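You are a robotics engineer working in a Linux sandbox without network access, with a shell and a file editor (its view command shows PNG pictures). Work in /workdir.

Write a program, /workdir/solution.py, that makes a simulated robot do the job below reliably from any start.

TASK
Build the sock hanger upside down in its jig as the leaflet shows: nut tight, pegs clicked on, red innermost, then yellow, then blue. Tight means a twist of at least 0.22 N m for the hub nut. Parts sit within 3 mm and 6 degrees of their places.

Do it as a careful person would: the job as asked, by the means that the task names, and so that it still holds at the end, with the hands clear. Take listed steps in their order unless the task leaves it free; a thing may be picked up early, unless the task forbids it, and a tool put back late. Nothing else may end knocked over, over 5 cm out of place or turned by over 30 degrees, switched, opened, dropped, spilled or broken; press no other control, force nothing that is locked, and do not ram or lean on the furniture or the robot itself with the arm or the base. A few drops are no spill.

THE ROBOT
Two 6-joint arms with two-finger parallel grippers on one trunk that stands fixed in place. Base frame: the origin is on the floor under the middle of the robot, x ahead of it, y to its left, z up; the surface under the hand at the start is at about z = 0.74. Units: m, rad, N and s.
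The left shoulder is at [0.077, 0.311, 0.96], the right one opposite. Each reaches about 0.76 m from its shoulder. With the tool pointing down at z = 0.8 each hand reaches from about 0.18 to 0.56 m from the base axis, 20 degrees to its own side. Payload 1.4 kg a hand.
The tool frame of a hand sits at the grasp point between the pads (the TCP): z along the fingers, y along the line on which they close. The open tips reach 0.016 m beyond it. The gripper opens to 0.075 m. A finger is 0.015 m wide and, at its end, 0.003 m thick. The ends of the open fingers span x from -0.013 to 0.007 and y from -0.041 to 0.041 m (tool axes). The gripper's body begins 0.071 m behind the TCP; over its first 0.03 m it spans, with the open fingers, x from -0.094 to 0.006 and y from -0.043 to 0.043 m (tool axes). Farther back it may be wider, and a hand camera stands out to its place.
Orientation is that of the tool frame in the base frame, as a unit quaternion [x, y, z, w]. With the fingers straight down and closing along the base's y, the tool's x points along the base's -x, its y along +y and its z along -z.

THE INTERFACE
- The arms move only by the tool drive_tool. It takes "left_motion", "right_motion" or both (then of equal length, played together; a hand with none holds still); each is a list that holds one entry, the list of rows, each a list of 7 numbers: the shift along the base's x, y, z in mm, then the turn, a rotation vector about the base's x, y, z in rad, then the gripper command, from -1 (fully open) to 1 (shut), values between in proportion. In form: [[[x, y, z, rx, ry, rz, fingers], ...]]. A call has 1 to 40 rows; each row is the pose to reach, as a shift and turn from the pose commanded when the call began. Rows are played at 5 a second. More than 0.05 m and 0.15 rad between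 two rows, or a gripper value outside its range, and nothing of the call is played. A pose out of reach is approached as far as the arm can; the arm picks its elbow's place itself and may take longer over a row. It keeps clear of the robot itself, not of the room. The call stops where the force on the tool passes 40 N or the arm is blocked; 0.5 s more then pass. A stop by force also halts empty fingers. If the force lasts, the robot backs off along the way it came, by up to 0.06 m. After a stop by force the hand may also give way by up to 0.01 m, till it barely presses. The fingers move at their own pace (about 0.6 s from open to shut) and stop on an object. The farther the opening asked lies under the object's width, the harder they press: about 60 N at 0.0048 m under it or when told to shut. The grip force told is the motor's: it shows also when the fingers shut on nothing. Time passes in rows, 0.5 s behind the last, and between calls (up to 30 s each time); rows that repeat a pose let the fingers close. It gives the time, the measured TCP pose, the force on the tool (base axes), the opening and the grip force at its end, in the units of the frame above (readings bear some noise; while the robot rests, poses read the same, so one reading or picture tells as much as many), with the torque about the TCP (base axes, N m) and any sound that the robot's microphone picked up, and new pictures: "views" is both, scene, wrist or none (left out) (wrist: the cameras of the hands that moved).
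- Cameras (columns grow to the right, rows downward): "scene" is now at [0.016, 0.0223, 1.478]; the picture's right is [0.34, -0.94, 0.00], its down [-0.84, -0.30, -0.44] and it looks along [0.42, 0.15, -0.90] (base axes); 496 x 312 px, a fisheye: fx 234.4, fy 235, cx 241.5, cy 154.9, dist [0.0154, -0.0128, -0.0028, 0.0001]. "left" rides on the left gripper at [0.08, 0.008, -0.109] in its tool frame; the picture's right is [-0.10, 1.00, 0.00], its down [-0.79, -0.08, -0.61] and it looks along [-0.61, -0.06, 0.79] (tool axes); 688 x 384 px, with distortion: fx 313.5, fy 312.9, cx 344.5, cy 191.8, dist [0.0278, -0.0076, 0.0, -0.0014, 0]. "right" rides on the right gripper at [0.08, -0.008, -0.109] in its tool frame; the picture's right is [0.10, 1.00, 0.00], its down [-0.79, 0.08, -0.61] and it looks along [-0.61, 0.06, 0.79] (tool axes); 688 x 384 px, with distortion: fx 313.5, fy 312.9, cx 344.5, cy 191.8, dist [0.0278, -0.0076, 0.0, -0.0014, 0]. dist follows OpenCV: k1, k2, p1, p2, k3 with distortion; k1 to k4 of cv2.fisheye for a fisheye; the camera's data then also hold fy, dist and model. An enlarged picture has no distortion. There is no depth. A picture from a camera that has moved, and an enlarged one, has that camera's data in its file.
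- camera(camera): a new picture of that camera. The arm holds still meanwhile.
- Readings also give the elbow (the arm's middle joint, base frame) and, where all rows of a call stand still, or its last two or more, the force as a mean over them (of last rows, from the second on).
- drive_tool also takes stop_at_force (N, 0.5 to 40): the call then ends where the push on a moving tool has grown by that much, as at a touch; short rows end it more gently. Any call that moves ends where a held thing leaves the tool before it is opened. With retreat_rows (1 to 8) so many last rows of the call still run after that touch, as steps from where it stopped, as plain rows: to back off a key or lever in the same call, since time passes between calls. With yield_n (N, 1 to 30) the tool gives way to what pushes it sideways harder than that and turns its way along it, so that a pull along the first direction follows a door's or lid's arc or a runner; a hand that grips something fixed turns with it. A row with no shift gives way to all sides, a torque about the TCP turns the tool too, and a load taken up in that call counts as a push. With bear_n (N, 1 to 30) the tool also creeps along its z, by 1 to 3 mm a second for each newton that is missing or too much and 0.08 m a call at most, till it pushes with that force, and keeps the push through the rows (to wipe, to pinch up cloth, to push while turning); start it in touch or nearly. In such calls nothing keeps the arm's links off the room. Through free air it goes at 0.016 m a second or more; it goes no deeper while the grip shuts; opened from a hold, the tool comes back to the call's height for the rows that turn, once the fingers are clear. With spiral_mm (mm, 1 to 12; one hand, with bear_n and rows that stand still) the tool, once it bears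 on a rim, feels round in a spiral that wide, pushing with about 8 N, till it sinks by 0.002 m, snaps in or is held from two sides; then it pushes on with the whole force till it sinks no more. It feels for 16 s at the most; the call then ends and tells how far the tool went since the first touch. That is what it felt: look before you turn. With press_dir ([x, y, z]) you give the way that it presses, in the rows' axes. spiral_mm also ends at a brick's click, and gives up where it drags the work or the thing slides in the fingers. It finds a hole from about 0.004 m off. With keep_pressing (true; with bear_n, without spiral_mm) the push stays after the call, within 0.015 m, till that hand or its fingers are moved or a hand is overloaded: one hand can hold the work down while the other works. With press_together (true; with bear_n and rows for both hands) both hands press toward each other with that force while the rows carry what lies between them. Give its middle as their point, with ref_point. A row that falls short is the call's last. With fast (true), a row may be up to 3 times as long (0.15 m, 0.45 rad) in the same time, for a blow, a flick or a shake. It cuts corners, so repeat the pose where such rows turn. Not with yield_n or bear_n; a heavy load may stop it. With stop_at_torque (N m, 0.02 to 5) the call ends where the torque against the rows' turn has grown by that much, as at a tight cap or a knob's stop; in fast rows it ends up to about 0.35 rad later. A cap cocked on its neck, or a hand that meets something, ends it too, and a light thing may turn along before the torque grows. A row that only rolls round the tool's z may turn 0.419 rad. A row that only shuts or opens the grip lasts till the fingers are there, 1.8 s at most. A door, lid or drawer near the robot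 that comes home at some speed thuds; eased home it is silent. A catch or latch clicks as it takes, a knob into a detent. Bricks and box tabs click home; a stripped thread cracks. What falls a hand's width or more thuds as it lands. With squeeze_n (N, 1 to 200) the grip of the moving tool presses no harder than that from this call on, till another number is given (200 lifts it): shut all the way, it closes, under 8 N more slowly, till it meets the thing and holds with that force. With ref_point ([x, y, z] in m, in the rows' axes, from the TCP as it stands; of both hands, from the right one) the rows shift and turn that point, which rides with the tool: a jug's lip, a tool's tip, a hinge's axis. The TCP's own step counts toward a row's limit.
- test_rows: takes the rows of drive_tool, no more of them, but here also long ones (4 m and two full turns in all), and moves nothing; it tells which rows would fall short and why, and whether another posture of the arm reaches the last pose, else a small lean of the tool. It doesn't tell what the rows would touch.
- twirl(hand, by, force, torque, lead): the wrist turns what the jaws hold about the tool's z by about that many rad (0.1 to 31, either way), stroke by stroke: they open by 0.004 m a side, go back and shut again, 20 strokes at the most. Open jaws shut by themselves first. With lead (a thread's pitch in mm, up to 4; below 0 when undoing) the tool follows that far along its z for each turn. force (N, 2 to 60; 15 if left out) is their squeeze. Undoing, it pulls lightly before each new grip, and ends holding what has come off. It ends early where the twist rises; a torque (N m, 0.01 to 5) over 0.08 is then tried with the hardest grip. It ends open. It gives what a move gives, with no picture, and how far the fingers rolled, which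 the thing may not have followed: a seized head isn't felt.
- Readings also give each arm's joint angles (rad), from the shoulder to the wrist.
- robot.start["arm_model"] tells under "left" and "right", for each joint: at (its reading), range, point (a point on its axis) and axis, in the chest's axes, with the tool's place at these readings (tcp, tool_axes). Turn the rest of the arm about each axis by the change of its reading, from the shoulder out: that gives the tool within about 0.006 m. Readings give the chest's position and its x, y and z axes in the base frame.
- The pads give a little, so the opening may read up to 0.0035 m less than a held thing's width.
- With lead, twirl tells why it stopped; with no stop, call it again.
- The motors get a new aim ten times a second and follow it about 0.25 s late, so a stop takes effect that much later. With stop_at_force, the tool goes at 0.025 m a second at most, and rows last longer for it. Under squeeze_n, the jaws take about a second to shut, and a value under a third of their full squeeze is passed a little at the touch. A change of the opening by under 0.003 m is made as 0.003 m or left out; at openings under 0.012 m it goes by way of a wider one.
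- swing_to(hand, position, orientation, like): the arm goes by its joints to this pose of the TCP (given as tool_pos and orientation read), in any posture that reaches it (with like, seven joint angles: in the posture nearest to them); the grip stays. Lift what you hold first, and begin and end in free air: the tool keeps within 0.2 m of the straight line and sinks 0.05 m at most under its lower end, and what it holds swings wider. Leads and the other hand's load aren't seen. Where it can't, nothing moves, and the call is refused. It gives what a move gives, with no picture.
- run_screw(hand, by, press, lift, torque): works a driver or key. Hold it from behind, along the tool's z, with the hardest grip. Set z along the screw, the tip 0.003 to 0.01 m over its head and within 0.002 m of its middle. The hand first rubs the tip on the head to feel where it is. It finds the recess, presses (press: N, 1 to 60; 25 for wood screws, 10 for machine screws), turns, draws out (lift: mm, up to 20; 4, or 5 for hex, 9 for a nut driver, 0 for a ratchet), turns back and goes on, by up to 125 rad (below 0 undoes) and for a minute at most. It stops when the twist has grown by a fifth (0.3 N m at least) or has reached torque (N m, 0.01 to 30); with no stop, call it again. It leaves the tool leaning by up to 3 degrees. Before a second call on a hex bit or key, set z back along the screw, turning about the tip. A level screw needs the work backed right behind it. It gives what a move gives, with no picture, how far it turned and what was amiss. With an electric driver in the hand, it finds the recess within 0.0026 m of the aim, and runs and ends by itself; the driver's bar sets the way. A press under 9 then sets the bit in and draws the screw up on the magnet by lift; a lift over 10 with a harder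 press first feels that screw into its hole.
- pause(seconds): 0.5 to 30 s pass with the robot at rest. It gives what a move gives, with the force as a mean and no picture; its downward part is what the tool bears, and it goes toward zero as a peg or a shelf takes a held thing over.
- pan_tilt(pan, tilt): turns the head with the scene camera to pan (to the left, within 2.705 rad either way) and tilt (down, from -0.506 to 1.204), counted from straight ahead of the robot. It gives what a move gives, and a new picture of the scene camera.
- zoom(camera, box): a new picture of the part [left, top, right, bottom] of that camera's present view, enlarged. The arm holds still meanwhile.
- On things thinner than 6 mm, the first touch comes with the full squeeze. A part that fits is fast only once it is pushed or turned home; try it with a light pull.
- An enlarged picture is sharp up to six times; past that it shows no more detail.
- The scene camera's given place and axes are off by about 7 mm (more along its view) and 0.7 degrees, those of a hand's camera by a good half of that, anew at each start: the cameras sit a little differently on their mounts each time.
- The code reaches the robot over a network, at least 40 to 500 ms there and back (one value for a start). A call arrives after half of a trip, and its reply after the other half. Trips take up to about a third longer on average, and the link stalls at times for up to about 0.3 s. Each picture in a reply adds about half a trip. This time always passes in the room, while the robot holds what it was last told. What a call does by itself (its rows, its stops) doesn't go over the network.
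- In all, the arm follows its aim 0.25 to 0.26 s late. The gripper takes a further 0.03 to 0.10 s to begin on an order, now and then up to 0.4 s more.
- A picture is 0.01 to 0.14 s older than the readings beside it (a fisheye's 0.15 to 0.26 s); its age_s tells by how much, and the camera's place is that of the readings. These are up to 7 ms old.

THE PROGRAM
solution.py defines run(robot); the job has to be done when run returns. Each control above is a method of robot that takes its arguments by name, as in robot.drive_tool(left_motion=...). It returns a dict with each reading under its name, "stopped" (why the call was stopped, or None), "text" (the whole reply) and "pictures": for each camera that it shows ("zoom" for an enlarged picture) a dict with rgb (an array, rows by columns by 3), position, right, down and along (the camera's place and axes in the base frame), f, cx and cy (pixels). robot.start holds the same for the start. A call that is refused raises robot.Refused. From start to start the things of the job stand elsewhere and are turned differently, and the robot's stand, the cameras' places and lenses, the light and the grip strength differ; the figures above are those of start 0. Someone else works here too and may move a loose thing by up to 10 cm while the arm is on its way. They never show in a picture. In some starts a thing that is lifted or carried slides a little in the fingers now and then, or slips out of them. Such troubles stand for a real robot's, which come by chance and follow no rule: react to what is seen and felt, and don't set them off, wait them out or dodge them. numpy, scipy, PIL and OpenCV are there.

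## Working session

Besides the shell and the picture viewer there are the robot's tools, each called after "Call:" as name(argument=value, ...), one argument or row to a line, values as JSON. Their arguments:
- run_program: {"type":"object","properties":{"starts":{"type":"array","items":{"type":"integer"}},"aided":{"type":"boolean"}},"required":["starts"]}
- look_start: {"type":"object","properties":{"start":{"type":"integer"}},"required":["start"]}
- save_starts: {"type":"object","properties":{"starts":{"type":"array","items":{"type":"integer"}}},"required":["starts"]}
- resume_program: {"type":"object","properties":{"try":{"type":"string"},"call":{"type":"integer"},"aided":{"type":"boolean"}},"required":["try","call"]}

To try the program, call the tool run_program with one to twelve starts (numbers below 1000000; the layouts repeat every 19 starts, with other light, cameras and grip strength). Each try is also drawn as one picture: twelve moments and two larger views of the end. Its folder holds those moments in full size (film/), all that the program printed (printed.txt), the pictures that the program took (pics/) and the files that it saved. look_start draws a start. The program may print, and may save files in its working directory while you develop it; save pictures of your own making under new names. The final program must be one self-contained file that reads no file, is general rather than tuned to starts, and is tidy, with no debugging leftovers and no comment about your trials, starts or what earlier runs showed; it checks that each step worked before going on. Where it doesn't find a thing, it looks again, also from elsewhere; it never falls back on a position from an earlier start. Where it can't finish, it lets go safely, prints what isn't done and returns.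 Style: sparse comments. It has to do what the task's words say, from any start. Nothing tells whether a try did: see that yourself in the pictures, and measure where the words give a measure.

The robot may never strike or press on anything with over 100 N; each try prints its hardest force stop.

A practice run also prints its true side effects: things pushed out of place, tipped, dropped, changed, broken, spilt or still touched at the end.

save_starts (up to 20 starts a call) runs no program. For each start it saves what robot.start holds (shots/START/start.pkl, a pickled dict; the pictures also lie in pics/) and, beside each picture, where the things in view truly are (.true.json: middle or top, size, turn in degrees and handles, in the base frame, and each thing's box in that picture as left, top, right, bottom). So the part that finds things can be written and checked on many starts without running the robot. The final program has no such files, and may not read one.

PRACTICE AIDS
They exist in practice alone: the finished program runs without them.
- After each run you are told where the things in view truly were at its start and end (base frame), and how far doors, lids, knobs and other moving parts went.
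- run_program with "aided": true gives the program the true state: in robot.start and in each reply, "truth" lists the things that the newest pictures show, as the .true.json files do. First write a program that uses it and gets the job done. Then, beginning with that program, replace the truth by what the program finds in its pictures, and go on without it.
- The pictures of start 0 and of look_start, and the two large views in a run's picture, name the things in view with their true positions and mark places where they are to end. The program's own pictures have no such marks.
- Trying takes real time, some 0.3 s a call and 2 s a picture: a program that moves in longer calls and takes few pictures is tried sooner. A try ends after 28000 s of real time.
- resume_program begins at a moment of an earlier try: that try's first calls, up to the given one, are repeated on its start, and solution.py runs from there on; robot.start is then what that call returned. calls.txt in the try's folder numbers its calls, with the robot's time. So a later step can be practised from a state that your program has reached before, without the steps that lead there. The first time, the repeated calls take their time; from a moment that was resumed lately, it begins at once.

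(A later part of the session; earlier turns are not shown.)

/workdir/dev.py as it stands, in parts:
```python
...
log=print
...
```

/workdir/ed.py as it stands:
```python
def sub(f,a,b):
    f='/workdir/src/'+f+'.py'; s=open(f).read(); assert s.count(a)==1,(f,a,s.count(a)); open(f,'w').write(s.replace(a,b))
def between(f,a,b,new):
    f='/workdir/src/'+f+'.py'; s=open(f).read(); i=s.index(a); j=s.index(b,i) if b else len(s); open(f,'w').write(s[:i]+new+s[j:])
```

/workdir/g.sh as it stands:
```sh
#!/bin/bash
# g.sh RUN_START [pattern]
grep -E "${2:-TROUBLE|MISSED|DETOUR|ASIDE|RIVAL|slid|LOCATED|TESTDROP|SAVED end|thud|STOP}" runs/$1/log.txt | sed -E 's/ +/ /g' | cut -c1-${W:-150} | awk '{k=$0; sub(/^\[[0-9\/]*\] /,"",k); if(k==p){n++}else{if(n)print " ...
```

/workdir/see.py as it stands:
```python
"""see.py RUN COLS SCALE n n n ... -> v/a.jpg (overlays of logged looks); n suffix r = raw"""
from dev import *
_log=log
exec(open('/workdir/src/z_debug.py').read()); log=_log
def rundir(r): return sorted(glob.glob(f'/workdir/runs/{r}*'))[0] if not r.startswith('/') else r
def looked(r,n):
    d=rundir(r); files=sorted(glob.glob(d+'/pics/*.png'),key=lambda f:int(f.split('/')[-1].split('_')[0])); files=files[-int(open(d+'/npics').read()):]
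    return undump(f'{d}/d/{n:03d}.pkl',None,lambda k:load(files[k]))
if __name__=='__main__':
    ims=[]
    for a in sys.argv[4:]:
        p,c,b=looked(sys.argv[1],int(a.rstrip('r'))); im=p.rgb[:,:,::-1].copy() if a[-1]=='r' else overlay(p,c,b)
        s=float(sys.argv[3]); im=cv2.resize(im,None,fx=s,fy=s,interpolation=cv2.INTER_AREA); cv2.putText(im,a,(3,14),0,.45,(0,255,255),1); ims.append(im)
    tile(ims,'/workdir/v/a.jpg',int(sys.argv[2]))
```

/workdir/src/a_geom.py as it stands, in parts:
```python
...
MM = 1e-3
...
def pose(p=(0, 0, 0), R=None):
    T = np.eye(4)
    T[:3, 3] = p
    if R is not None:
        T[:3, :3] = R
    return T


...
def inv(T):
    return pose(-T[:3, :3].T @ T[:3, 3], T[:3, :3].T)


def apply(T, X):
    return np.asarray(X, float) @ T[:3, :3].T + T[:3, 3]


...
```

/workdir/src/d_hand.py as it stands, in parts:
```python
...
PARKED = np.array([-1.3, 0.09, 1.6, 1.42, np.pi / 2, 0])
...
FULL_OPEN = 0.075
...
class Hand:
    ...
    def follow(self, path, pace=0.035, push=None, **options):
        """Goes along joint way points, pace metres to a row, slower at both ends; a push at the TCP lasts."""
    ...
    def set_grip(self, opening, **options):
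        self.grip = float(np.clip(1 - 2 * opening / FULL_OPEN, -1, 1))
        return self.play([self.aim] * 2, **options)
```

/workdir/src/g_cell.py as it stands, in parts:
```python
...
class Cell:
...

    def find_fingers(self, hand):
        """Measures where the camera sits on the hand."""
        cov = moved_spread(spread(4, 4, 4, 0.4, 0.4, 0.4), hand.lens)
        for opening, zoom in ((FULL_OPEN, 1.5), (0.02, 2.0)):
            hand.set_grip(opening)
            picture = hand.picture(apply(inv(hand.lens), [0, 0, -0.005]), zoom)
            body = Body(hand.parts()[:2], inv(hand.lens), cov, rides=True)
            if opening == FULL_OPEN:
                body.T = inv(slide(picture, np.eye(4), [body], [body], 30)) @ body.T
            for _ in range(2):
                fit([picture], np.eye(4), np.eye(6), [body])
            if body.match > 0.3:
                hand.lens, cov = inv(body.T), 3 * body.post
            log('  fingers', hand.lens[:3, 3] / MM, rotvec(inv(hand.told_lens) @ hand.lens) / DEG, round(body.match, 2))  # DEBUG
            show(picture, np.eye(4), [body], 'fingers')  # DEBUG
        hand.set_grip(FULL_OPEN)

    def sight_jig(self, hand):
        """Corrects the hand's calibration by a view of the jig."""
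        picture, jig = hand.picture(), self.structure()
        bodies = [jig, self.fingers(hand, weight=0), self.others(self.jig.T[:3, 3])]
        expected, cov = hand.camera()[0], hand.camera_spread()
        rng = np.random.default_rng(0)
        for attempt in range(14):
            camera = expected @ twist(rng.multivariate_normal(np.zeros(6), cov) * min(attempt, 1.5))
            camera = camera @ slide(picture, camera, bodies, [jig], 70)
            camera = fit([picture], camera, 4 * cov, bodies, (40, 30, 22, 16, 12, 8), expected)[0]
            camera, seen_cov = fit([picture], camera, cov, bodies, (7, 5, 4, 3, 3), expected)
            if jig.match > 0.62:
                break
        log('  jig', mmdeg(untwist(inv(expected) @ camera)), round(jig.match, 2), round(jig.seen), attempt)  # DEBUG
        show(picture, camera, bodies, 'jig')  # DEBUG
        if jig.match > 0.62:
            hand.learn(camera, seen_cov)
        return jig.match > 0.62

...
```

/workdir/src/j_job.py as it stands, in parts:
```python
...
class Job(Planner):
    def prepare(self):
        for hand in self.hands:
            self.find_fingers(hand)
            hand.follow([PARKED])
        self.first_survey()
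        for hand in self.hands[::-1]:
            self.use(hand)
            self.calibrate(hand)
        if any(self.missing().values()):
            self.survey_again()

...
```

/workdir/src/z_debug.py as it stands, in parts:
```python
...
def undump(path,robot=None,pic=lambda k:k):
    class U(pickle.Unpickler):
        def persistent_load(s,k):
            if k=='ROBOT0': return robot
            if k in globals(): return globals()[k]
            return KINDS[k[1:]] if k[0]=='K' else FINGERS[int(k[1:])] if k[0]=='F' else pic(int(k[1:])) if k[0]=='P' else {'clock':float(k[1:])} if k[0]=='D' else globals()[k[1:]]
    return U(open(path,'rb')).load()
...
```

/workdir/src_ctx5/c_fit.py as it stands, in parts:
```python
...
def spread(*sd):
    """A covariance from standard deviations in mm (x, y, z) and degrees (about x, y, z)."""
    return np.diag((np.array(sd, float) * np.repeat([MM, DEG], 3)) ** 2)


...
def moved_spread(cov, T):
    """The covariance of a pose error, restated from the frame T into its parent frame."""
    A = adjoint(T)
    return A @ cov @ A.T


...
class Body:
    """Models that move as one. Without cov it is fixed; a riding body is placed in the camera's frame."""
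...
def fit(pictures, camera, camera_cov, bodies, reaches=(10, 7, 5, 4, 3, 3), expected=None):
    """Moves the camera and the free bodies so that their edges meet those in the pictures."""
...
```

```bash
cd /workdir; sed -n '/MOUNT hook/,/MISSED/p' runs/030_start17/log.txt | sed -E 's/ +/ /g' | cut -c1-170 | head -24; python3 see.py 030_start17 3 .75 13 14 15 16 17 18r
```

```text
[38/12] MOUNT hook left from [254.94 199.75] to [406.58 -43.58] costs 1.5 0.9 at [ 3.97 -6.87 27.09] tilt 52
[40/12] look [ 2.07 3.07 -0.04 -0.51 0.3 0.83] 0.69/82 0.69/200 0 [-1.13 -1.29 -0.01 0.01 0. -0.18]
[42/13] look [ 1.16 -0.25 -0.59 -0.06 0.16 -0.12] 0.57/85 0.72/82 2 [ 1.81 -0.71 -0. 0.03 0. -0.15]
[43/14] down [ 1.22 -3.57 -0.83 0.68 0.53 -0.9 ]
[50/14] look [ 0.28 -0.79 -0.39 0.07 0.07 -0.08] 0.49/71 0.72/76 5 [-0.38 -2.45 0.1 0.04 0.01 0.86]
[50/15] at grasp [ 2.43 -0.95 -1.68 1.01 1.22 0.23] 6
[51/15] gripped 6.8 [-2.64 0. 1.8 -0. -1.19 -0. ]
[55/15] slid? 24 0.26 0.22
[55/15] look [-4.64 2.68 -0.41 -0.27 0.33 -0.18] 0.73/820 0.32/146 3
[55/17] held [ 0.59 -0.77 -0.46 8.07 4.63 0.42] sd [0.19 0.12 0.94 0.33 0.26 0.64]
[56/17] aim [ 3.99 10.23 10.12 7.18 3.97 -2.53] -> [-1.98 -0.76 1.92 -0.1 0.59 -0.22] 0
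[58/17] slid? 24 0.39 0.29
[58/17] look [-4.36 1.59 -0.02 -0.34 0.63 -0.21] 0.79/795 0.40/225 2
[58/19] held [ -5.16 8.27 -10.84 13.19 7.6 2.29] sd [0.1 0.07 1.07 0.21 0.26 0.33]
[59/19] aim [-17.89 21.04 -1.8 13.09 8.16 -2.6 ] -> [-0.19 0.62 0.36 -0.27 0.15 -0.33] 0
[61/19] slid? 24 0.33 0.23
[61/19] look [-5.76 0.72 -0.15 -0.32 0.55 -0.07] 0.83/871 0.33/182 11
[61/21] held [ 0.76 -2.66 -2.05 -3.32 -1.25 0.29] sd [0.16 0.06 1.06 0.18 0.36 0.33]
[63/21] aim [ 1.3 -5.92 -1.68 -3.35 -1.03 1. ] -> [ 0.27 0.14 -1.26 0.04 0.01 -0.14] 1
[65/21] slid? 24 0.3 0.27
[65/21] look [-4.96 -2. -1.53 -0.11 0.21 0.2 ] 0.83/798 0.40/180 11
[65/23] held [-2.68 2.92 3.46 -2.83 -0.48 -0.1 ] sd [0.14 0.09 1.06 0.19 0.27 0.34]
[70/23] aim [-0.75 0.22 2.77 -2.69 -0.45 0.63] -> [ 0.02 -0.51 0.32 0.12 -0.5 -0.11] 5
[71/23] sunk [-0.42 0.7 59.3 0.38 -1.5 -0.22] [-4. 2. 1.5]
```

View /workdir/v/a.jpg

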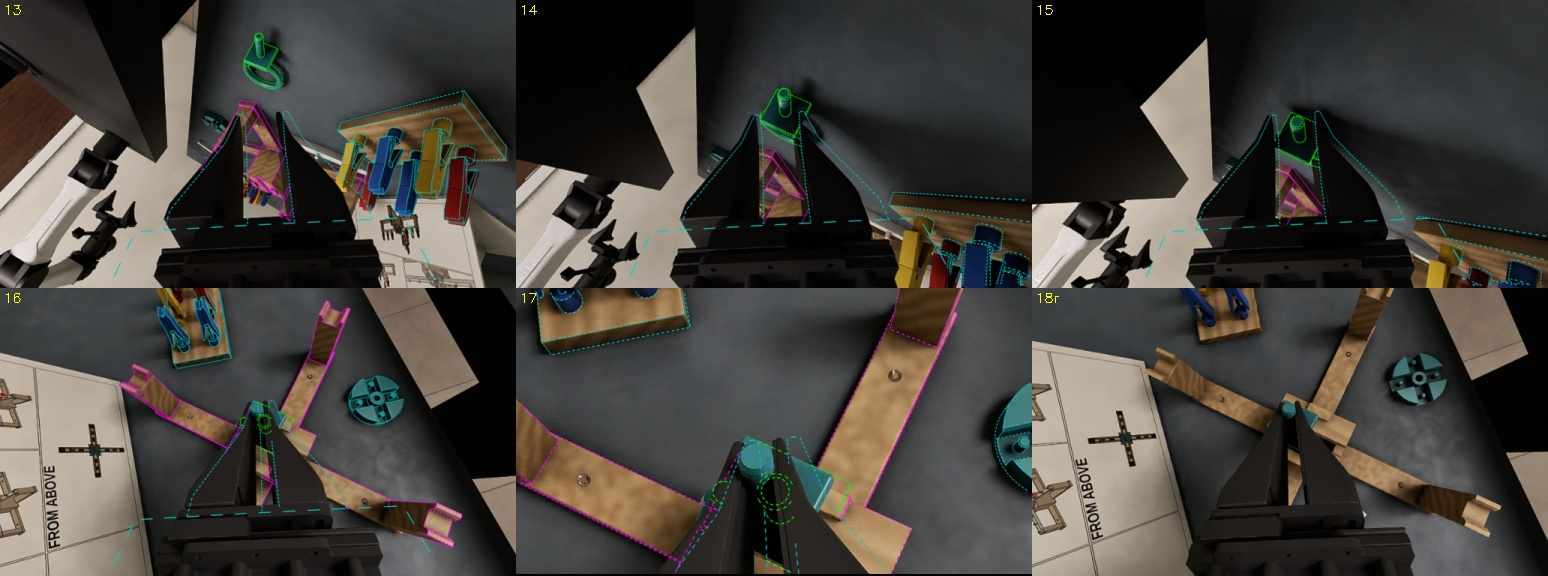

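```bash
cd /workdir; for d in runs/030_start* runs/028_start{19,26,27,39} runs/027_start*; do echo ${d#runs/} $(grep fingers $d/log.txt | head -4 | sed -E 's/.*fingers//; s/\] \[[^]]*\]/]/; s/ +/ /g'); done; python3 see.py 030_start17 2 .9 1 2 3 4; sed -n '/^def edge_points/,$p' src/c_fit.py
```

```text
030_start0 [ 83.93 6.36 -109.61] 0.88 [ 83.9 5.43 -109.78] 0.93 [ 78.42 -7.83 -108.69] 0.85 [ 78.3 -8.29 -108.53] 0.9
030_start1 [ 83.84 12.68 -106.96] 0.9 [ 83.71 12.76 -107.02] 0.92 [ 78.76 -5.02 -102.29] 0.92 [ 78.59 -5.44 -102.22] 0.95
030_start17 [ 76.99 5.02 -106.27] 0.53 [ 76.99 5.02 -106.27] 0.09 [ 81.69 -8.88 -110.83] 0.83 [ 81.85 -8.4 -110.68] 0.92
030_start18 [ 79.08 10.53 -110.18] 0.86 [ 79.07 10.32 -110.12] 0.92 [ 76.29 -7.99 -112.89] 0.73 [ 76.47 -7.35 -112.81] 0.89
030_start2 [ 80.65 11.13 -106.78] 0.9 [ 80.66 10.82 -106.88] 0.91 [ 77.8 -8.99 -110.83] 0.82 [ 77.69 -8.72 -110.79] 0.94
030_start21 [ 76.61 5.05 -112.47] 0.49 [ 76.61 5.05 -112.47] 0.29 [ 81.89 -5.47 -108.99] 0.88 [ 81.86 -5.34 -109.12] 0.93
030_start22 [ 78.22 5.68 -112.16] 0.82 [ 78.2 5.71 -112.01] 0.93 [ 75.83 -7.7 -108.46] 0.85 [ 75.78 -7.87 -108.28] 0.9
030_start24 [ 77.9 7.35 -106.31] 0.89 [ 77.72 7.23 -106.26] 0.96 [ 80.38 -6.8 -114.77] 0.77 [ 80.29 -6.55 -114.78] 0.89
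030_start32 [ 82.03 6.04 -108.07] 0.54 [ 82.42 11.03 -107.8 ] 0.42 [ 86.08 -9.15 -110.52] 0.88 [ 86.11 -8.8 -110.44] 0.96
030_start33 [ 80.09 7.45 -108.59] 0.51 [ 79.82 13.38 -109.67] 0.31 [ 81.25 -8.55 -108.04] 0.89 [ 81.17 -8.78 -107.86] 0.93
030_start34 [ 85.56 8.59 -115.32] 0.82 [ 85.32 8.99 -115.42] 0.9 [ 78.53 -6.47 -106.31] 0.9 [ 78.52 -6.29 -106.15] 0.94
030_start4 [ 84.06 5.89 -115.17] 0.83 [ 84.07 5.65 -115.1 ] 0.93 [ 79.01 -5.87 -107.93] 0.88 [ 78.92 -6.32 -107.74] 0.94
028_start19 [ 80.05 6.68 -104.91] 0.89 [ 79.95 6.24 -104.87] 0.96 [ 83.34 -8.29 -112.58] 0.85 [ 83.27 -8.11 -112.61] 0.92
028_start26 [ 79.53 5.72 -109.41] 0.89 [ 79.61 5.98 -109.26] 0.92 [ 82.6 -12.05 -115.58] 0.8 [ 82.51 -12.22 -115.58] 0.91
028_start27 [ 77.46 7.91 -108.15] 0.88 [ 77.47 7.39 -108.04] 0.91 [ 82.11 -2.2 -107.2 ] 0.93 [ 82.04 -1.99 -107.22] 0.96
028_start39 [ 80.88 2.86 -105.56] 0.95 [ 80.92 2.67 -105.42] 0.91 [ 76.61 -6.79 -108.68] 0.87 [ 76.51 -6.95 -108.68] 0.94
027_start13 [ 76.84 4.35 -103.79] 0.91 [ 76.86 4.38 -103.65] 0.94 [ 80.46 -4.91 -109.42] 0.88 [ 80.22 -4.51 -109.46] 0.93
027_start14 [ 82.14 7.39 -110.58] 0.87 [ 82.27 6.68 -110.5 ] 0.9 [ 84.82 -2.98 -117.88] 0.79 [ 84.77 -3. -117.82] 0.92
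027_start16 [ 74.44 9.37 -102.84] 0.92 [ 74.44 9.62 -102.63] 0.96 [ 81.46 -8.33 -116.46] 0.79 [ 81.51 -9.05 -116.27] 0.88
def edge_points(picture, camera, bodies):
    """For each body the edge points in view: place and tangent in its own frame, and length."""
    placed = [(m, b.in_camera(camera) @ T) for b in bodies for m, T in b.parts]
    found = []
    for b in bodies:
        rows = [np.zeros((0, 7))]
        for m, T in b.parts if b.weight else ():
            M = b.in_camera(camera) @ T
            i = m.outline(inv(M)[:3, 3])
            X = apply(M, m.X[i])
            i = i[(X[:, 2] > 0.03) & picture.holds(picture.project(X), 3)]
            i = i[unhidden(apply(M, m.X[i]), placed)]
            rows.append(np.c_[apply(T, m.X[i]), m.tangent[i] @ T[:3, :3].T, m.length[i]])
        found.append(np.vstack(rows))
    return found


def project_edges(picture, M, rows):
    X = apply(M, rows[:, :3])
    uv = picture.project(X)
    along = (picture.project(X + 1e-4 * rows[:, 3:6] @ M[:3, :3].T) - uv) / 1e-4
    weight = np.minimum(1.5, np.linalg.norm(along, axis=1) * rows[:, 6] / 6)
    return X, uv, unit(along)[:, ::-1] * [-1, 1], weight


def fit(pictures, camera, camera_cov, bodies, reaches=(10, 7, 5, 4, 3, 3), expected=None):
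    """Moves the camera and the free bodies so that their edges meet those in the pictures."""
    free = [b for b in bodies if b.cov is not None]
    start = [camera if expected is None else expected] + [b.prior for b in free]
    prior = block_diag(*[np.linalg.inv(c) for c in [camera_cov] + [b.cov for b in free]])
    n = len(prior)
    for k, reach in enumerate(reaches):
        if k % 3 == 0:
            points = [edge_points(p, camera, bodies) for p in pictures]
        rows = [np.zeros((0, n + 4))]
        for picture, per_body in zip(pictures, points):
            px = max(3, int(reach * min(1, picture.f[0] / 600) ** 0.7))
            for j, (b, edges) in enumerate(zip(bodies, per_body)):
                if not len(edges):
                    continue
                M = b.in_camera(camera)
                X, uv, normal, length = project_edges(picture, M, edges)
                offset, sure = picture.nearest_edges(uv, normal, px)
                G = np.stack([((picture.project(X + 1e-5 * e) - uv) * normal).sum(1) for e in np.eye(3)], 1) / 1e-5
                J = np.zeros((len(X), n))
                if not b.rides:
                    J[:, :6] = -np.c_[G, np.cross(X, G)]
                if b.cov is not None:
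                    at, G = 6 + 6 * free.index(b), G @ M[:3, :3]
                    J[:, at:at + 6] = np.c_[G, np.cross(edges[:, :3], G)]
                rows.append(np.c_[J, offset, sure, length * picture.holds(uv, 2), np.full(len(X), j)])
        rows = np.vstack(rows)
        J, (offset, sure, length, owner) = rows[:, :n], rows[:, n:].T
        weight = sure * length * np.array([b.weight for b in bodies])[owner.astype(int)] / 2.5
        back = np.concatenate([untwist(inv(T) @ T0) for T, T0 in zip([camera] + [b.T for b in free], start)])
        x = np.zeros(n)
        for scale in reach * np.array([0.5, 0.35, 0.25, 0.2, 0.2]):
            w = weight / (1 + ((offset - J @ x) / scale) ** 2) ** 1.5
            info = (J.T * w) @ J + prior
            x = np.linalg.solve(info, (J.T * w) @ offset + prior @ back)
        camera = camera @ twist(x[:6])
        for i, b in enumerate(free):
            b.T = b.T @ twist(x[6 + 6 * i:12 + 6 * i])
    cov = np.linalg.inv(info)
    good = sure * length * np.exp(-((offset - J @ x) / 1.3) ** 2)
    for j, b in enumerate(bodies):
        b.seen = length[owner == j].sum()
        b.match = good[owner == j].sum() / max(b.seen, 1)
    for i, b in enumerate(free):
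        b.post = cov[6 + 6 * i:12 + 6 * i, 6 + 6 * i:12 + 6 * i]
    return camera, cov[:6, :6]


def slide(picture, camera, bodies, targets, span):
    """The turn of the camera that best lays the targets' edges on the picture's, within span pixels."""
    found = [project_edges(picture, b.in_camera(camera), e)
             for b, e in zip(bodies, edge_points(picture, camera, bodies)) if b in targets and len(e)]
    if not found:
        return np.eye(4)
    _, uv, normal, weight = (np.concatenate(c) for c in zip(*found))
    maps = np.pad(picture.oriented(), ((0, 0), (span + 2, span + 2), (span + 2, span + 2)), constant_values=0.15)
    way = np.round(np.arctan2(normal[:, 1], normal[:, 0]) / np.pi * 8).astype(int) % 8
    score = np.zeros((2 * span + 1,) * 2, np.float32)
    for (u, v), k, w in zip(np.round(uv).astype(int) + 2, way, weight):
        score += w * maps[k, v:v + 2 * span + 1, u:u + 2 * span + 1]
    grid = np.arange(-span, span + 1) / span
    score = cv2.GaussianBlur(score, (0, 0), 1.5) * (1 - 0.1 * (grid[:, None] ** 2 + grid ** 2))
    step = np.array(cv2.minMaxLoc(score)[3]) - span
    a, b = unit(picture.rays([uv.mean(0), uv.mean(0) + step]))
    return turn(*np.cross(b, a))
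```

View /workdir/v/a.jpg

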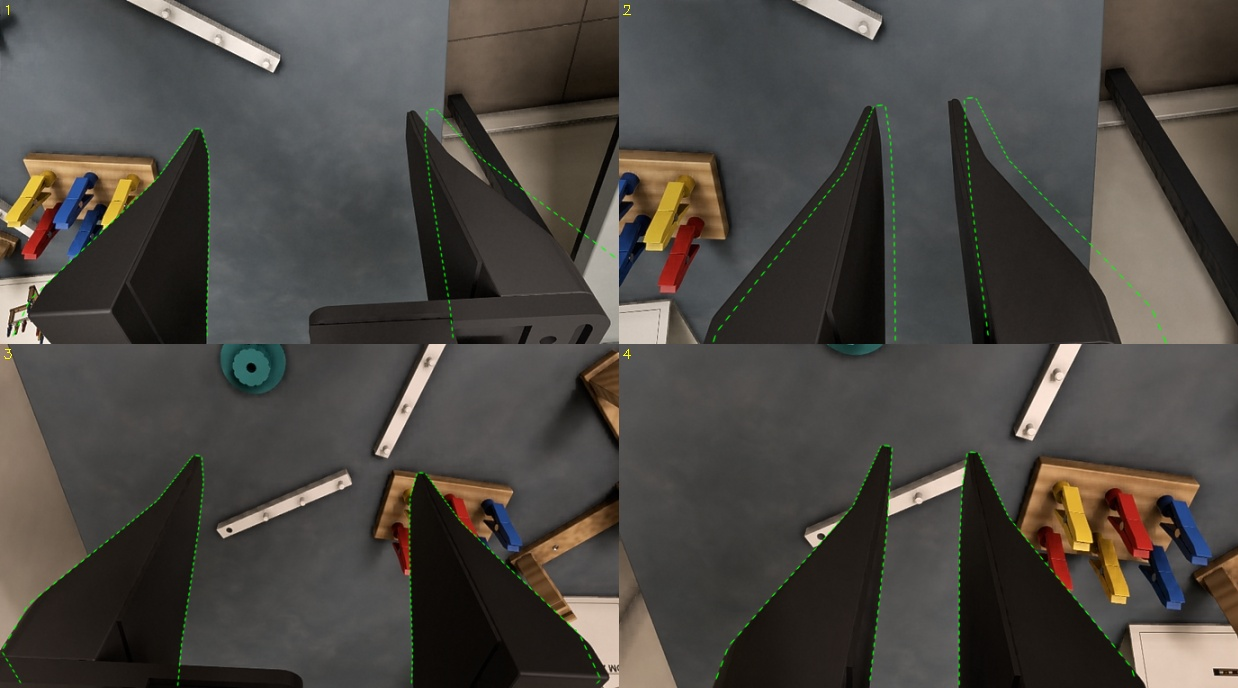

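```bash
cd /workdir; cat > /tmp/e.py <<'E'
from ed import *
between('g_cell',"    def find_fingers","    def sight_jig",'''    def find_fingers(self, hand):
        """Measures where the camera sits on the hand; returns whether the fingers were made out well."""
        shots, found = [], []
        for opening, zoom in ((FULL_OPEN, 1.5), (0.02, 2.0)):
            hand.set_grip(opening)
            shots.append((hand.picture(apply(inv(hand.lens), [0, 0, -0.005]), zoom), hand.parts()[:2]))
        hand.set_grip(FULL_OPEN)
        for step in product((-6, 0, 6), repeat=3):
            prior, cov = inv(hand.told_lens), moved_spread(spread(4, 4, 4, 0.4, 0.4, 0.4), hand.told_lens)
            T, matches = prior @ pose(np.array(step) * MM), []
            for picture, parts in shots:
                body = Body(parts, prior, cov, rides=True)
                body.T = T
                for reaches in ((16, 12, 9), (7, 5, 4, 3, 3)):
                    fit([picture], np.eye(4), np.eye(6), [body], reaches)
                prior, T, cov = body.T, body.T, 3 * body.post
                matches.append(body.match)
            found.append((np.mean(matches), inv(T)))
        match, hand.lens = max(found, key=lambda f: f[0])
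        log('  fingers', hand.lens[:3, 3] / MM, round(match, 2), sum(f[0] > match - 0.03 for f in found))  # DEBUG
        return match > 0.7

''')
sub('j_job','''            self.find_fingers(hand)
            hand.follow([PARKED])
''','''            known = self.find_fingers(hand)
            hand.follow([PARKED])
            if not known:
                self.find_fingers(hand)
''')
E
python3 - < /tmp/e.py; cat > ff.py <<'E'
from see import *
import dev
for r in sys.argv[1:]:
    d=rundir(r); job=undump(sorted(glob.glob(d+'/state_[0-9]*.pkl'))[0])
    for k,h in enumerate(job.hands):
        L=[looked(r,2*k+1+i) for i in (0,1)]; it=iter(L); h.lens=h.told_lens
        def pic(*a):
            p,c,b=next(it); h.opening=2*b[0].parts[0][1][1,3]; return p
        h.picture=pic; h.set_grip=lambda o:0; t0=time.time(); print(r,end=''); job.find_fingers(h)
E
time python3 ff.py 030_start17 030_start21 030_start32 030_start33 030_start18 030_start0
```

```text
030_start17  fingers [  84.32    9.67 -117.86] 0.84 2
030_start17  fingers [  81.85   -8.4  -110.68] 0.88 6
030_start21  fingers [  72.77    6.95 -105.29] 0.91 3
030_start21  fingers [  81.86   -5.34 -109.12] 0.9 6
030_start32  fingers [  85.59    7.11 -114.85] 0.89 3
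030_start32  fingers [  86.1    -8.81 -110.44] 0.92 6
030_start33  fingers [  86.22   11.9  -116.46] 0.85 3
030_start33  fingers [  81.17   -8.78 -107.86] 0.91 4
030_start18  fingers [  79.08   10.32 -110.12] 0.89 4
030_start18  fingers [  76.46   -7.36 -112.8 ] 0.81 3
030_start0  fingers [  83.9     5.43 -109.78] 0.9 4
030_start0  fingers [  78.3    -8.29 -108.53] 0.87 5
real	0m12.171s
user	0m11.700s
sys	0m0.315s
```

```bash
cd /workdir; for s in 0 34 4 1 2; do echo == $s; W=135 ./g.sh 030_start$s | grep -v "torque grew" | head -32; done
```

```text
== 0
[119/33] TESTDROP arm [ 428.5 -616.73 784.14]
[121/33] TROUBLE Lost test drop
[200/54] TEXT drive_tool ['heard: thud', 'stopped in row 6 (right hand): the held thing left the tool; the commanded pose is now the me
[200/54] STOP stopped in row 6 (right hand): the held thing left the tool; the commanded pose is now the measured one []
[201/54] TROUBLE Lost the arm slipped out of the fingers
[215/57] TROUBLE Lost the arm is not where it was
[228/61] LOCATED arm 0.79 [ 435.69 -533.22 748.12] up [-0. 1. 0.] rest True [0.79 0.6 0.59 0.58 0.57 0.56 0.5 0.4 ]
[228/61] DETOUR arm left 1.0 [320.64 146.86 740. ] lean 0.0 17 at [-38. 0. 21.] way [ 0. 0. -1.] 0.0
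[234/63] TROUBLE Lost the arm is not where it was
[240/63] DETOUR arm left 1.5 [342.61 237.12 740. ] lean 0.0 20 at [-39.7 0. 20.89] way [ 0.13 0. -0.99] 0.0
[284/76] TROUBLE Lost the arm lies where it cannot be taken
   x1
[302/80] LOCATED arm 0.78 [ 435.3 -533.51 748.13] up [-0. 1. 0.] rest True [0.78 0.62 0.61 0.6 0.59 0.59 0.59 0.55]
[302/80] TROUBLE Lost the arm lies where it cannot be taken
   x1
[320/84] LOCATED arm 0.60 [ 414.87 -537.08 747.86] up [ 0.01 -1. 0. ] rest True [0.6 0.6 0.59 0.58 0.57 0.55 0.39 0.36]
[320/84] TROUBLE Lost the arm lies where it cannot be taken
   x1
[338/88] LOCATED arm 0.80 [ 436.04 -532.76 747.75] up [ 0. 1. -0.] rest True [0.8 0.62 0.61 0.6 0.6 0.6 0.6 0.59]
[338/88] TROUBLE Lost the arm lies where it cannot be taken
   x1
[357/92] LOCATED arm 0.81 [ 436.29 -532.95 747.88] up [ 0. 1. -0.] rest True [0.81 0.67 0.61 0.61 0.6 0.59 0.59 0.58]
[357/92] TROUBLE Lost the arm lies where it cannot be taken
   x1
[366/92] SAVED end call 366 sim 753.2 real 1337 cpu 178
== 34
[50/15] slid? 1 0.65 0.58
[202/56] DETOUR arm left 1.2 [401.15 198.88 740. ] lean 0.0 42 at [-38. 0. 21.] way [ 0. 0. -1.] 0.0
[259/72] TROUBLE Lost the nut is not where it was
[409/98] MISSED
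   x2
[573/135] slid? 24 0.59 0.59
[608/144] slid? 24 0.5 0.34
[620/146] slid? 24 0.57 0.55
[664/154] TROUBLE Trouble the blue peg cannot be taken as planned
[676/157] slid? 24 0.56 0.36
[683/159] slid? 24 0.08 0.08
[686/161] slid? 24 0.09 0.09
[690/163] MISSED
[700/165] slid? 24 0.5 0.41
[700/167] TROUBLE Trouble the blue peg has slid too far in the fingers
[700/167] ASIDE blue peg 0.3367838697785676 [[ 0. 0. 1. ]
[722/173] LOCATED blue peg 0.92 [ 531.67 -222.34 748.73] up [-0.99 -0.01 -0.12] rest True [0.92 0.92 0.92 0.92 0.92 0.92 0.6 0.53]
[765/183] DETOUR blue peg left 2.3 [ 349.02 -127.75 740. ] lean 0.0 16 at [-4. 0. 62.93] way [ 0.5 0. -0.87] 0.7
[816/193] TROUBLE Lost the blue peg lies where it cannot be taken
   x1
[834/197] LOCATED blue peg 0.98 [ 531.96 -222.85 749.21] up [-0.99 -0.01 -0.11] rest True [0.98 0.98 0.98 0.98 0.98 0.98 0.98 0.98]
[834/197] TROUBLE Lost the blue peg lies where it cannot be taken
   x1
[852/201] LOCATED blue peg 0.98 [ 531.92 -222.77 749.15] up [-0.99 -0.02 -0.12] rest True [0.98 0.98 0.98 0.98 0.98 0.98 0.98 0.98]
[852/201] TROUBLE Lost the blue peg lies where it cannot be taken
   x1
[870/205] LOCATED blue peg 1.01 [ 532.2 -222.88 749.47] up [-0.99 -0. -0.13] rest True [1.01 1.01 1.01 1.01 1.01 1.01 1.01 1.01]
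[870/205] TROUBLE Lost the blue peg lies where it cannot be taken
   x1
[889/209] LOCATED blue peg 0.96 [ 532.04 -222.92 749.06] up [-0.99 -0.02 -0.11] rest True [0.96 0.96 0.96 0.96 0.96 0.96 0.96 0.96]
[889/209] TROUBLE Lost the blue peg lies where it cannot be taken
   x1
== 4
[167/52] MISSED
[378/91] TESTDROP red peg [ 597.22 -291.4 851.39]
[380/91] TROUBLE Lost test drop
[394/95] LOCATED red peg 1.02 [ 599.57 -298.1 790.7 ] up [-0. 0. 1.] rest False [1.02 1.02 1.02 1.02 0.79 0.68 0.66 0.65]
[401/97] TESTDROP red peg [ 586.47 -305.63 874.64]
[403/97] TROUBLE Lost test drop
[416/101] LOCATED red peg 0.95 [ 589.73 -305.78 790.63] up [0. 0.01 1. ] rest False [0.95 0.95 0.95 0.95 0.95 0.95 0.95 0.92]
[425/103] TESTDROP red peg [ 580.34 -306.08 851.97]
[427/103] TROUBLE Lost test drop
[440/107] LOCATED red peg 0.97 [ 464.17 -299.26 747.6 ] up [-0.01 1. -0.03] rest True [0.97 0.97 0.96 0.96 0.62 0.53 0.5 0.49]
[449/109] TESTDROP red peg [ 562.03 -246.16 862.08]
[451/109] TROUBLE Lost test drop
[466/113] LOCATED red peg 1.04 [ 601.77 -269.85 760.44] up [-0. 1. -0.03] rest False [1.04 1.04 0.64 0.57 0.56 0.55 0.55 0.55]
[507/123] DETOUR red peg right 7.6 [288.91 178.31 746.96] lean 90.0 35 at [-0. 11.39 51. ] way [ 0. -0.87 0.5 ] 2.0
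[535/130] TROUBLE Lost the red peg is not where it was
[549/134] LOCATED red peg 1.04 [271.5 136.47 745.9 ] up [-0.01 1. -0.01] rest True [1.04 0.52 0.48 0.48 0.48 0.46 0.46 0.46]
[559/138] LOCATED red peg 1.05 [ 601.68 -270.5 760.55] up [-0. 1. -0.03] rest False [1.05 1.04 0.73 0.6 0.59 0.59 0.58 0.58]
[590/144] TROUBLE Lost the red peg lies where it cannot be taken
[606/148] LOCATED red peg 1.04 [ 601.67 -269.87 760.72] up [-0. 1. -0.03] rest False [1.04 0.63 0.6 0.58 0.58 0.58 0.57 0.56]
[606/148] TROUBLE Lost the red peg lies where it cannot be taken
[620/152] LOCATED red peg 0.89 [ 603.59 -270.57 758.5 ] up [-0.03 1. -0.02] rest False [0.89 0.64 0.64 0.62 0.62 0.61 0.59 0.58]
[620/152] TROUBLE Lost the red peg lies where it cannot be taken
[635/156] LOCATED red peg 0.70 [ 604.73 -271.18 758.18] up [-0.21 -0.98 -0.01] rest False [0.7 0.65 0.64 0.63 0.6 0.59 0.58 0.58]
[635/156] TROUBLE Lost the red peg lies where it cannot be taken
[651/160] LOCATED red peg 1.04 [ 601.92 -270.61 761. ] up [-0. 1. -0.03] rest False [1.04 1.04 1.04 0.63 0.62 0.62 0.61 0.59]
[651/160] DETOUR yellow peg right 50.5 [ 371.28 -313.71 740. ] lean 0.0 151 at [ 0. -1.04 62.93] way [-0. 0.13 -0.99] 0.0
[669/164] DETOUR yellow peg right 51.3 [ 530.96 -465.19 740. ] lean 0.0 151 at [-4.87 0. 62.35] way [ 0.61 0. -0.79] 0.9
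[686/168] DETOUR red peg right 9.3 [ 434.38 -401.36 746.96] lean 90.0 65 at [-2.25 11.39 51.44] way [ 0.19 -0.87 0.46] 3.5
[698/171] slid? 1 0.77 0.54
[829/200] MISSED
   x11
[986/242] ASIDE blue peg 0.2823118542242645 [[0. 0. 1. ]
== 1
[45/15] TESTDROP hook [382.23 306.33 799.74]
[47/15] TROUBLE Lost test drop
[89/27] TESTDROP hub [ 378.3 -321.49 817.94]
[91/27] TROUBLE Lost test drop
[239/63] STOP stopped in row 7 (left hand): the held thing left the tool; the commanded pose is now the measured one []
[240/63] TROUBLE Lost the arm slipped out of the fingers
[291/75] TESTDROP nut [ 297.71 -123.04 801.07]
[293/75] TROUBLE Lost test drop
[330/82] MISSED
[503/106] TESTDROP red peg [575.36 213.99 860.58]
[505/106] TROUBLE Lost test drop
[518/110] LOCATED red peg 0.62 [543.44 204.86 767.92] up [-0.08 -0.76 0.64] rest False [0.62 0.59 0.59 0.57 0.54 0.53 0.53 0.52]
[550/117] STOP stopped in row 1 (right hand): the force on the tool passed its limit at 40 N (the readings are from after the stop); th
[598/125] DETOUR yellow peg left 50.4 [415.98 324.9 740. ] lean 0.0 151 at [-0. 2.07 62.73] way [ 0. -0.26 -0.97] 0.1
[616/129] DETOUR blue peg left 50.6 [376.08 406.02 740. ] lean 0.0 151 at [-0. 1.04 62.93] way [ 0. -0.13 -0.99] 0.0
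[632/133] TROUBLE Lost the red peg lies where it cannot be taken
[645/137] LOCATED red peg 0.91 [540.27 221.78 760.38] up [-0. 1. -0.02] rest False [0.91 0.91 0.9 0.79 0.78 0.77 0.67 0.61]
[645/137] DETOUR blue peg left 50.5 [434.54 514.3 740. ] lean 0.0 151 at [-0. 3.06 62.39] way [ 0. -0.38 -0.92] 0.2
[664/141] DETOUR red peg left 8.7 [366.14 254.21 746.96] lean 90.0 109 at [ 0. -12.59 60.11] way [-0. 0.97 -0.26] 2.0
[854/182] slid? 24 0.58 0.58
[919/198] SAVED end call 919 sim 2008.8 real 4713 cpu 274
== 2
[67/22] TROUBLE Trouble the hub cannot be taken as planned
[106/34] TESTDROP arm [ 413.3 -637.52 774.95]
[108/34] TROUBLE Lost test drop
[152/45] TESTDROP arm [325.62 388.6 821.41]
[154/45] TROUBLE Lost test drop
[200/56] TESTDROP arm [ 411.51 -636.03 784.35]
[202/56] TROUBLE Lost test drop
[236/64] DETOUR arm right 3.9 [ 334.28 -384.69 740. ] lean 8.537736462515939e-07 15 at [-20. 3.62 30.52] way [-0. -0.26 -0.97] 3.0
[457/106] TESTDROP red peg [ 460.25 -310.74 851.55]
[459/106] TROUBLE Lost test drop
[472/110] LOCATED red peg 1.04 [ 498.78 -375.72 757.32] up [ 0.03 0.95 -0.32] rest False [1.04 1.04 1.04 1.04 1.04 0.74 0.69 0.68]
[508/117] TESTDROP red peg [431.43 130.41 862.63]
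[510/117] TROUBLE Lost test drop
[523/121] LOCATED red peg 0.99 [472.36 115.3 746.09] up [-0.02 -1. -0.03] rest True [0.99 0.98 0.95 0.58 0.54 0.51 0.51 0.48]
[532/125] LOCATED red peg 1.05 [ 498.92 -375.33 757.2 ] up [ 0.03 0.95 -0.32] rest False [1.05 1.05 1.05 1.05 1.05 0.72 0.71 0.7 ]
[540/129] LOCATED yellow peg 0.72 [393.45 152.63 791.45] up [0.16 0. 0.99] rest False [0.72 0.71 0.55 0.51 0.45 0.4 0.39 0.38]
[540/129] DETOUR red peg left 8.3 [396.76 325.24 746.96] lean 90.0 24 at [ 0. -12.07 2.76] way [-0. 0.97 0.26] 3.0
[576/138] slid? 2 0.72 0.52
[596/141] DETOUR red peg right 5.1 [ 363.23 -375.08 740. ] lean 0.0 23 at [ 2.25 -11.39 62.56] way [-0.19 0.87 -0.46] 3.5
[610/144] slid? 1 0.72 0.5
[848/195] SAVED end call 848 sim 1773.4 real 4071 cpu 192
```

```bash
cd /workdir; sed -i 's/for step in product((-6, 0, 6), repeat=3):/for step in product(range(-8, 9, 4), repeat=3):/' src/g_cell.py; cat > l.sh <<'E'
#!/bin/bash
# l.sh RUN a b [exclude]
awk -v a=$2 -v b=$3 '{split(substr($1,2),x,"/"); if(x[1]+0>=a && x[1]+0<=b) print}' runs/$1/log.txt | sed -E 's/ +/ /g; s/\[ /[/g; s/ sd \[.*//; s/([0-9]\.[0-9])[0-9]([] ])/\1\2/g' | grep -vE "${4:-^$}" | cut -c1-${W:-150}
E
chmod +x l.sh; ./l.sh 030_start34 655 706; python3 see.py 030_start34 3 .7 153 155 157 158 159 161 162 166 167
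```

```text
[656/153] aim [0.1 1.6 -1.5 -0.1 -0.1 -0.2] -> [0.1 -0.0 0.6 -1. -0.4 -0.9] 5
[657/153] sunk [-0.6 -0.0 10.8 -0.6 -0.3 -1.2] [0.5 0.8 3.4]
[658/153] pressed 7 [-0.1 0.9 1.5 0.2 -0.0 0.0] [1.8 -0.7 11.9]
[659/153] TEXT drive_tool ['heard: snap']
[659/153] pressed 14 [-0.2 1.6 -3.6 0.1 -0.0 -0.1 ] [6.7 1.1 13.8]
[662/153] SAVED 662 call 662 sim 1290.7 real 3519 cpu 129
[662/153] MOUNT blue peg right from [566.2 146.8] to [617.4 -215.3] costs 2.9 0.3 at [-0. 6.9 59. ] tilt 60
[664/153] look [-0.1 0.5 0.2 -0.0 0.0 -0.0] 0.76/36 0.00/0 0 [3.9 -0.8 -0.0 0. 0.0 -0.0]
[664/154] TROUBLE Trouble the blue peg cannot be taken as planned
[664/154] SAVED 664 call 664 sim 1300.1 real 3534 cpu 134
[664/154] MOUNT blue peg right from [487.5 -318.9] to [617.4 -215.3] costs 1.3 0.4 at [-5.6 0. 61.6] tilt 45
[666/154] look [0.0 0.5 0.2 -0.1 -0.0 -0.0] 0.92/192 0.70/750 0 [-0.3 1.6 -0.0 0.1 0.0 0.0]
[667/155] down [1.9 -1.0 -0.6 0.1 0.2 0.1 ]
[669/155] look [0.6 0.5 0.0 -0.1 0.1 0. ] 0.81/293 0.67/677 0 [1.4 0.1 -0.0 0.0 0.2 -0.1]
[669/156] at grasp [0.1 0.9 -1.4 -0.6 -0.7 -0.0] 1
[670/156] gripped 11.2 [-0.1 -0. 1.4 0. 0.7 0. ]
[673/156] look [-0.3 0.9 0.3 -0.0 -0.0 0.0] 0.00/0 0.86/74 0.78/88 0 [0. 0. 0. 0. 0. 0.]
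[673/157] held [-1.1 -0.5 -0.3 -0.4 0.8 -0. ]
[674/157] aim [-3.1 -4.8 17.3 0.1 0.7 0.1] -> [0.2 -1.1 -1.1 -0.0 0.3 -0.1 ] 0
[676/157] slid? 24 0.5 0.36
[676/157] look [0.0 -0.0 -0.0 -0.0 0.0 -0. ] 0.93/19 0.55/206 0.76/48 11 [-0. -0.2 0. 0.0 -0. -0.0]
[676/159] held [-3.9 -0.2 0.0 -0.2 1.6 0. ]
[681/159] aim [-3.7 -0.8 0.5 -0.2 1.9 0.2] -> [-0.3 0.2 -1.4 -0.4 0.9 -0.6] 5
[683/159] slid? 24 0.0 0.08
[683/159] look [1.0 -0.0 -1.8 -0. 0.2 0. ] 0.00/0 0.71/127 0.80/25 1 [0. 0. 0. 0. 0. 0.]
[683/161] held [-0.0 -0. -0. 0.0 -0. 0. ]
[684/161] aim [-2.2 1.7 -1.4 -0.4 0.8 -0.4] -> [-0.1 0.1 -0.5 -0.4 0.4 -1.2] 1
[686/161] slid? 24 0.0 0.09
[686/161] look [0.1 0.1 -0.0 -0.0 0.0 -0. ] 0.00/0 0.74/124 0.81/25 0 [0. 0. 0. 0. 0. 0.]
[686/163] held [-0.1 -0.0 0.0 0.0 0. 0.0]
[686/163] aim [-0.3 0.3 -0.3 -0.4 0.3 -1.2] -> [-0.3 0.3 -0.3 -0.4 0.3 -1.2] 0
[687/163] sunk [-0.2 0.1 7.7 -1.0 0.3 -1.2 ] [-3.1 -0.3 2.3]
[688/163] pressed 7 [-1.3 0.5 6.0 -0.1 -0.0 0.3] [9.6 4.6 7.9]
[689/163] pressed 14 [-2.1 -0.3 1.1 -0.2 0. 0.2] [0.7 1.6 20.4]
[690/163] pressed 21 [-4.2 -2.8 -5.0 -1.1 0.6 0.4] [-7.9 -1.7 23.5]
[690/163] MISSED
[694/163] look [-1.0 1. -0.7 0.0 -0.1 -0.0] 0.75/77 0.65/495 0.86/268 1 [0.1 0.0 0.0 -0.0 -0.0 0.0]
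[694/165] held [4.7 0.6 0.4 0.4 -3.6 0.1]
[698/165] aim [-25.3 -30.5 3.0 0.0 -3.0 -0.7] -> [-1.1 -0.4 -3.7 -0.8 -0.0 0.8] 3
[700/165] slid? 24 0.5 0.41
[700/165] look [0.0 0.3 -1.3 -0.0 -0. -0.0] 0.86/27 0.62/402 0.72/90 0 [0.0 0.0 -0. -0. 0. 0.0]
[700/167] held [13.5 0.7 2.1 0.5 -10.8 -0.0]
[700/167] TROUBLE Trouble the blue peg has slid too far in the fingers
[700/167] SAVED 700 call 700 sim 1366.8 real 3779 cpu 145
[700/167] ASIDE blue peg 0.3367838697785676 [[0. 0. 1. ]
[703/167] look [0.5 0.5 -0.3 0.0 -0.0 -0.1] 0.62/1704 0.64/270 2
[703/169] held [-3.5 -0.5 -0. -0.3 1.9 -0.1]
[705/169] pressed 1 [-0.8 0.8 -0.6 -0.0 0.2 0.1] [1.8 0.2 5.4]
```

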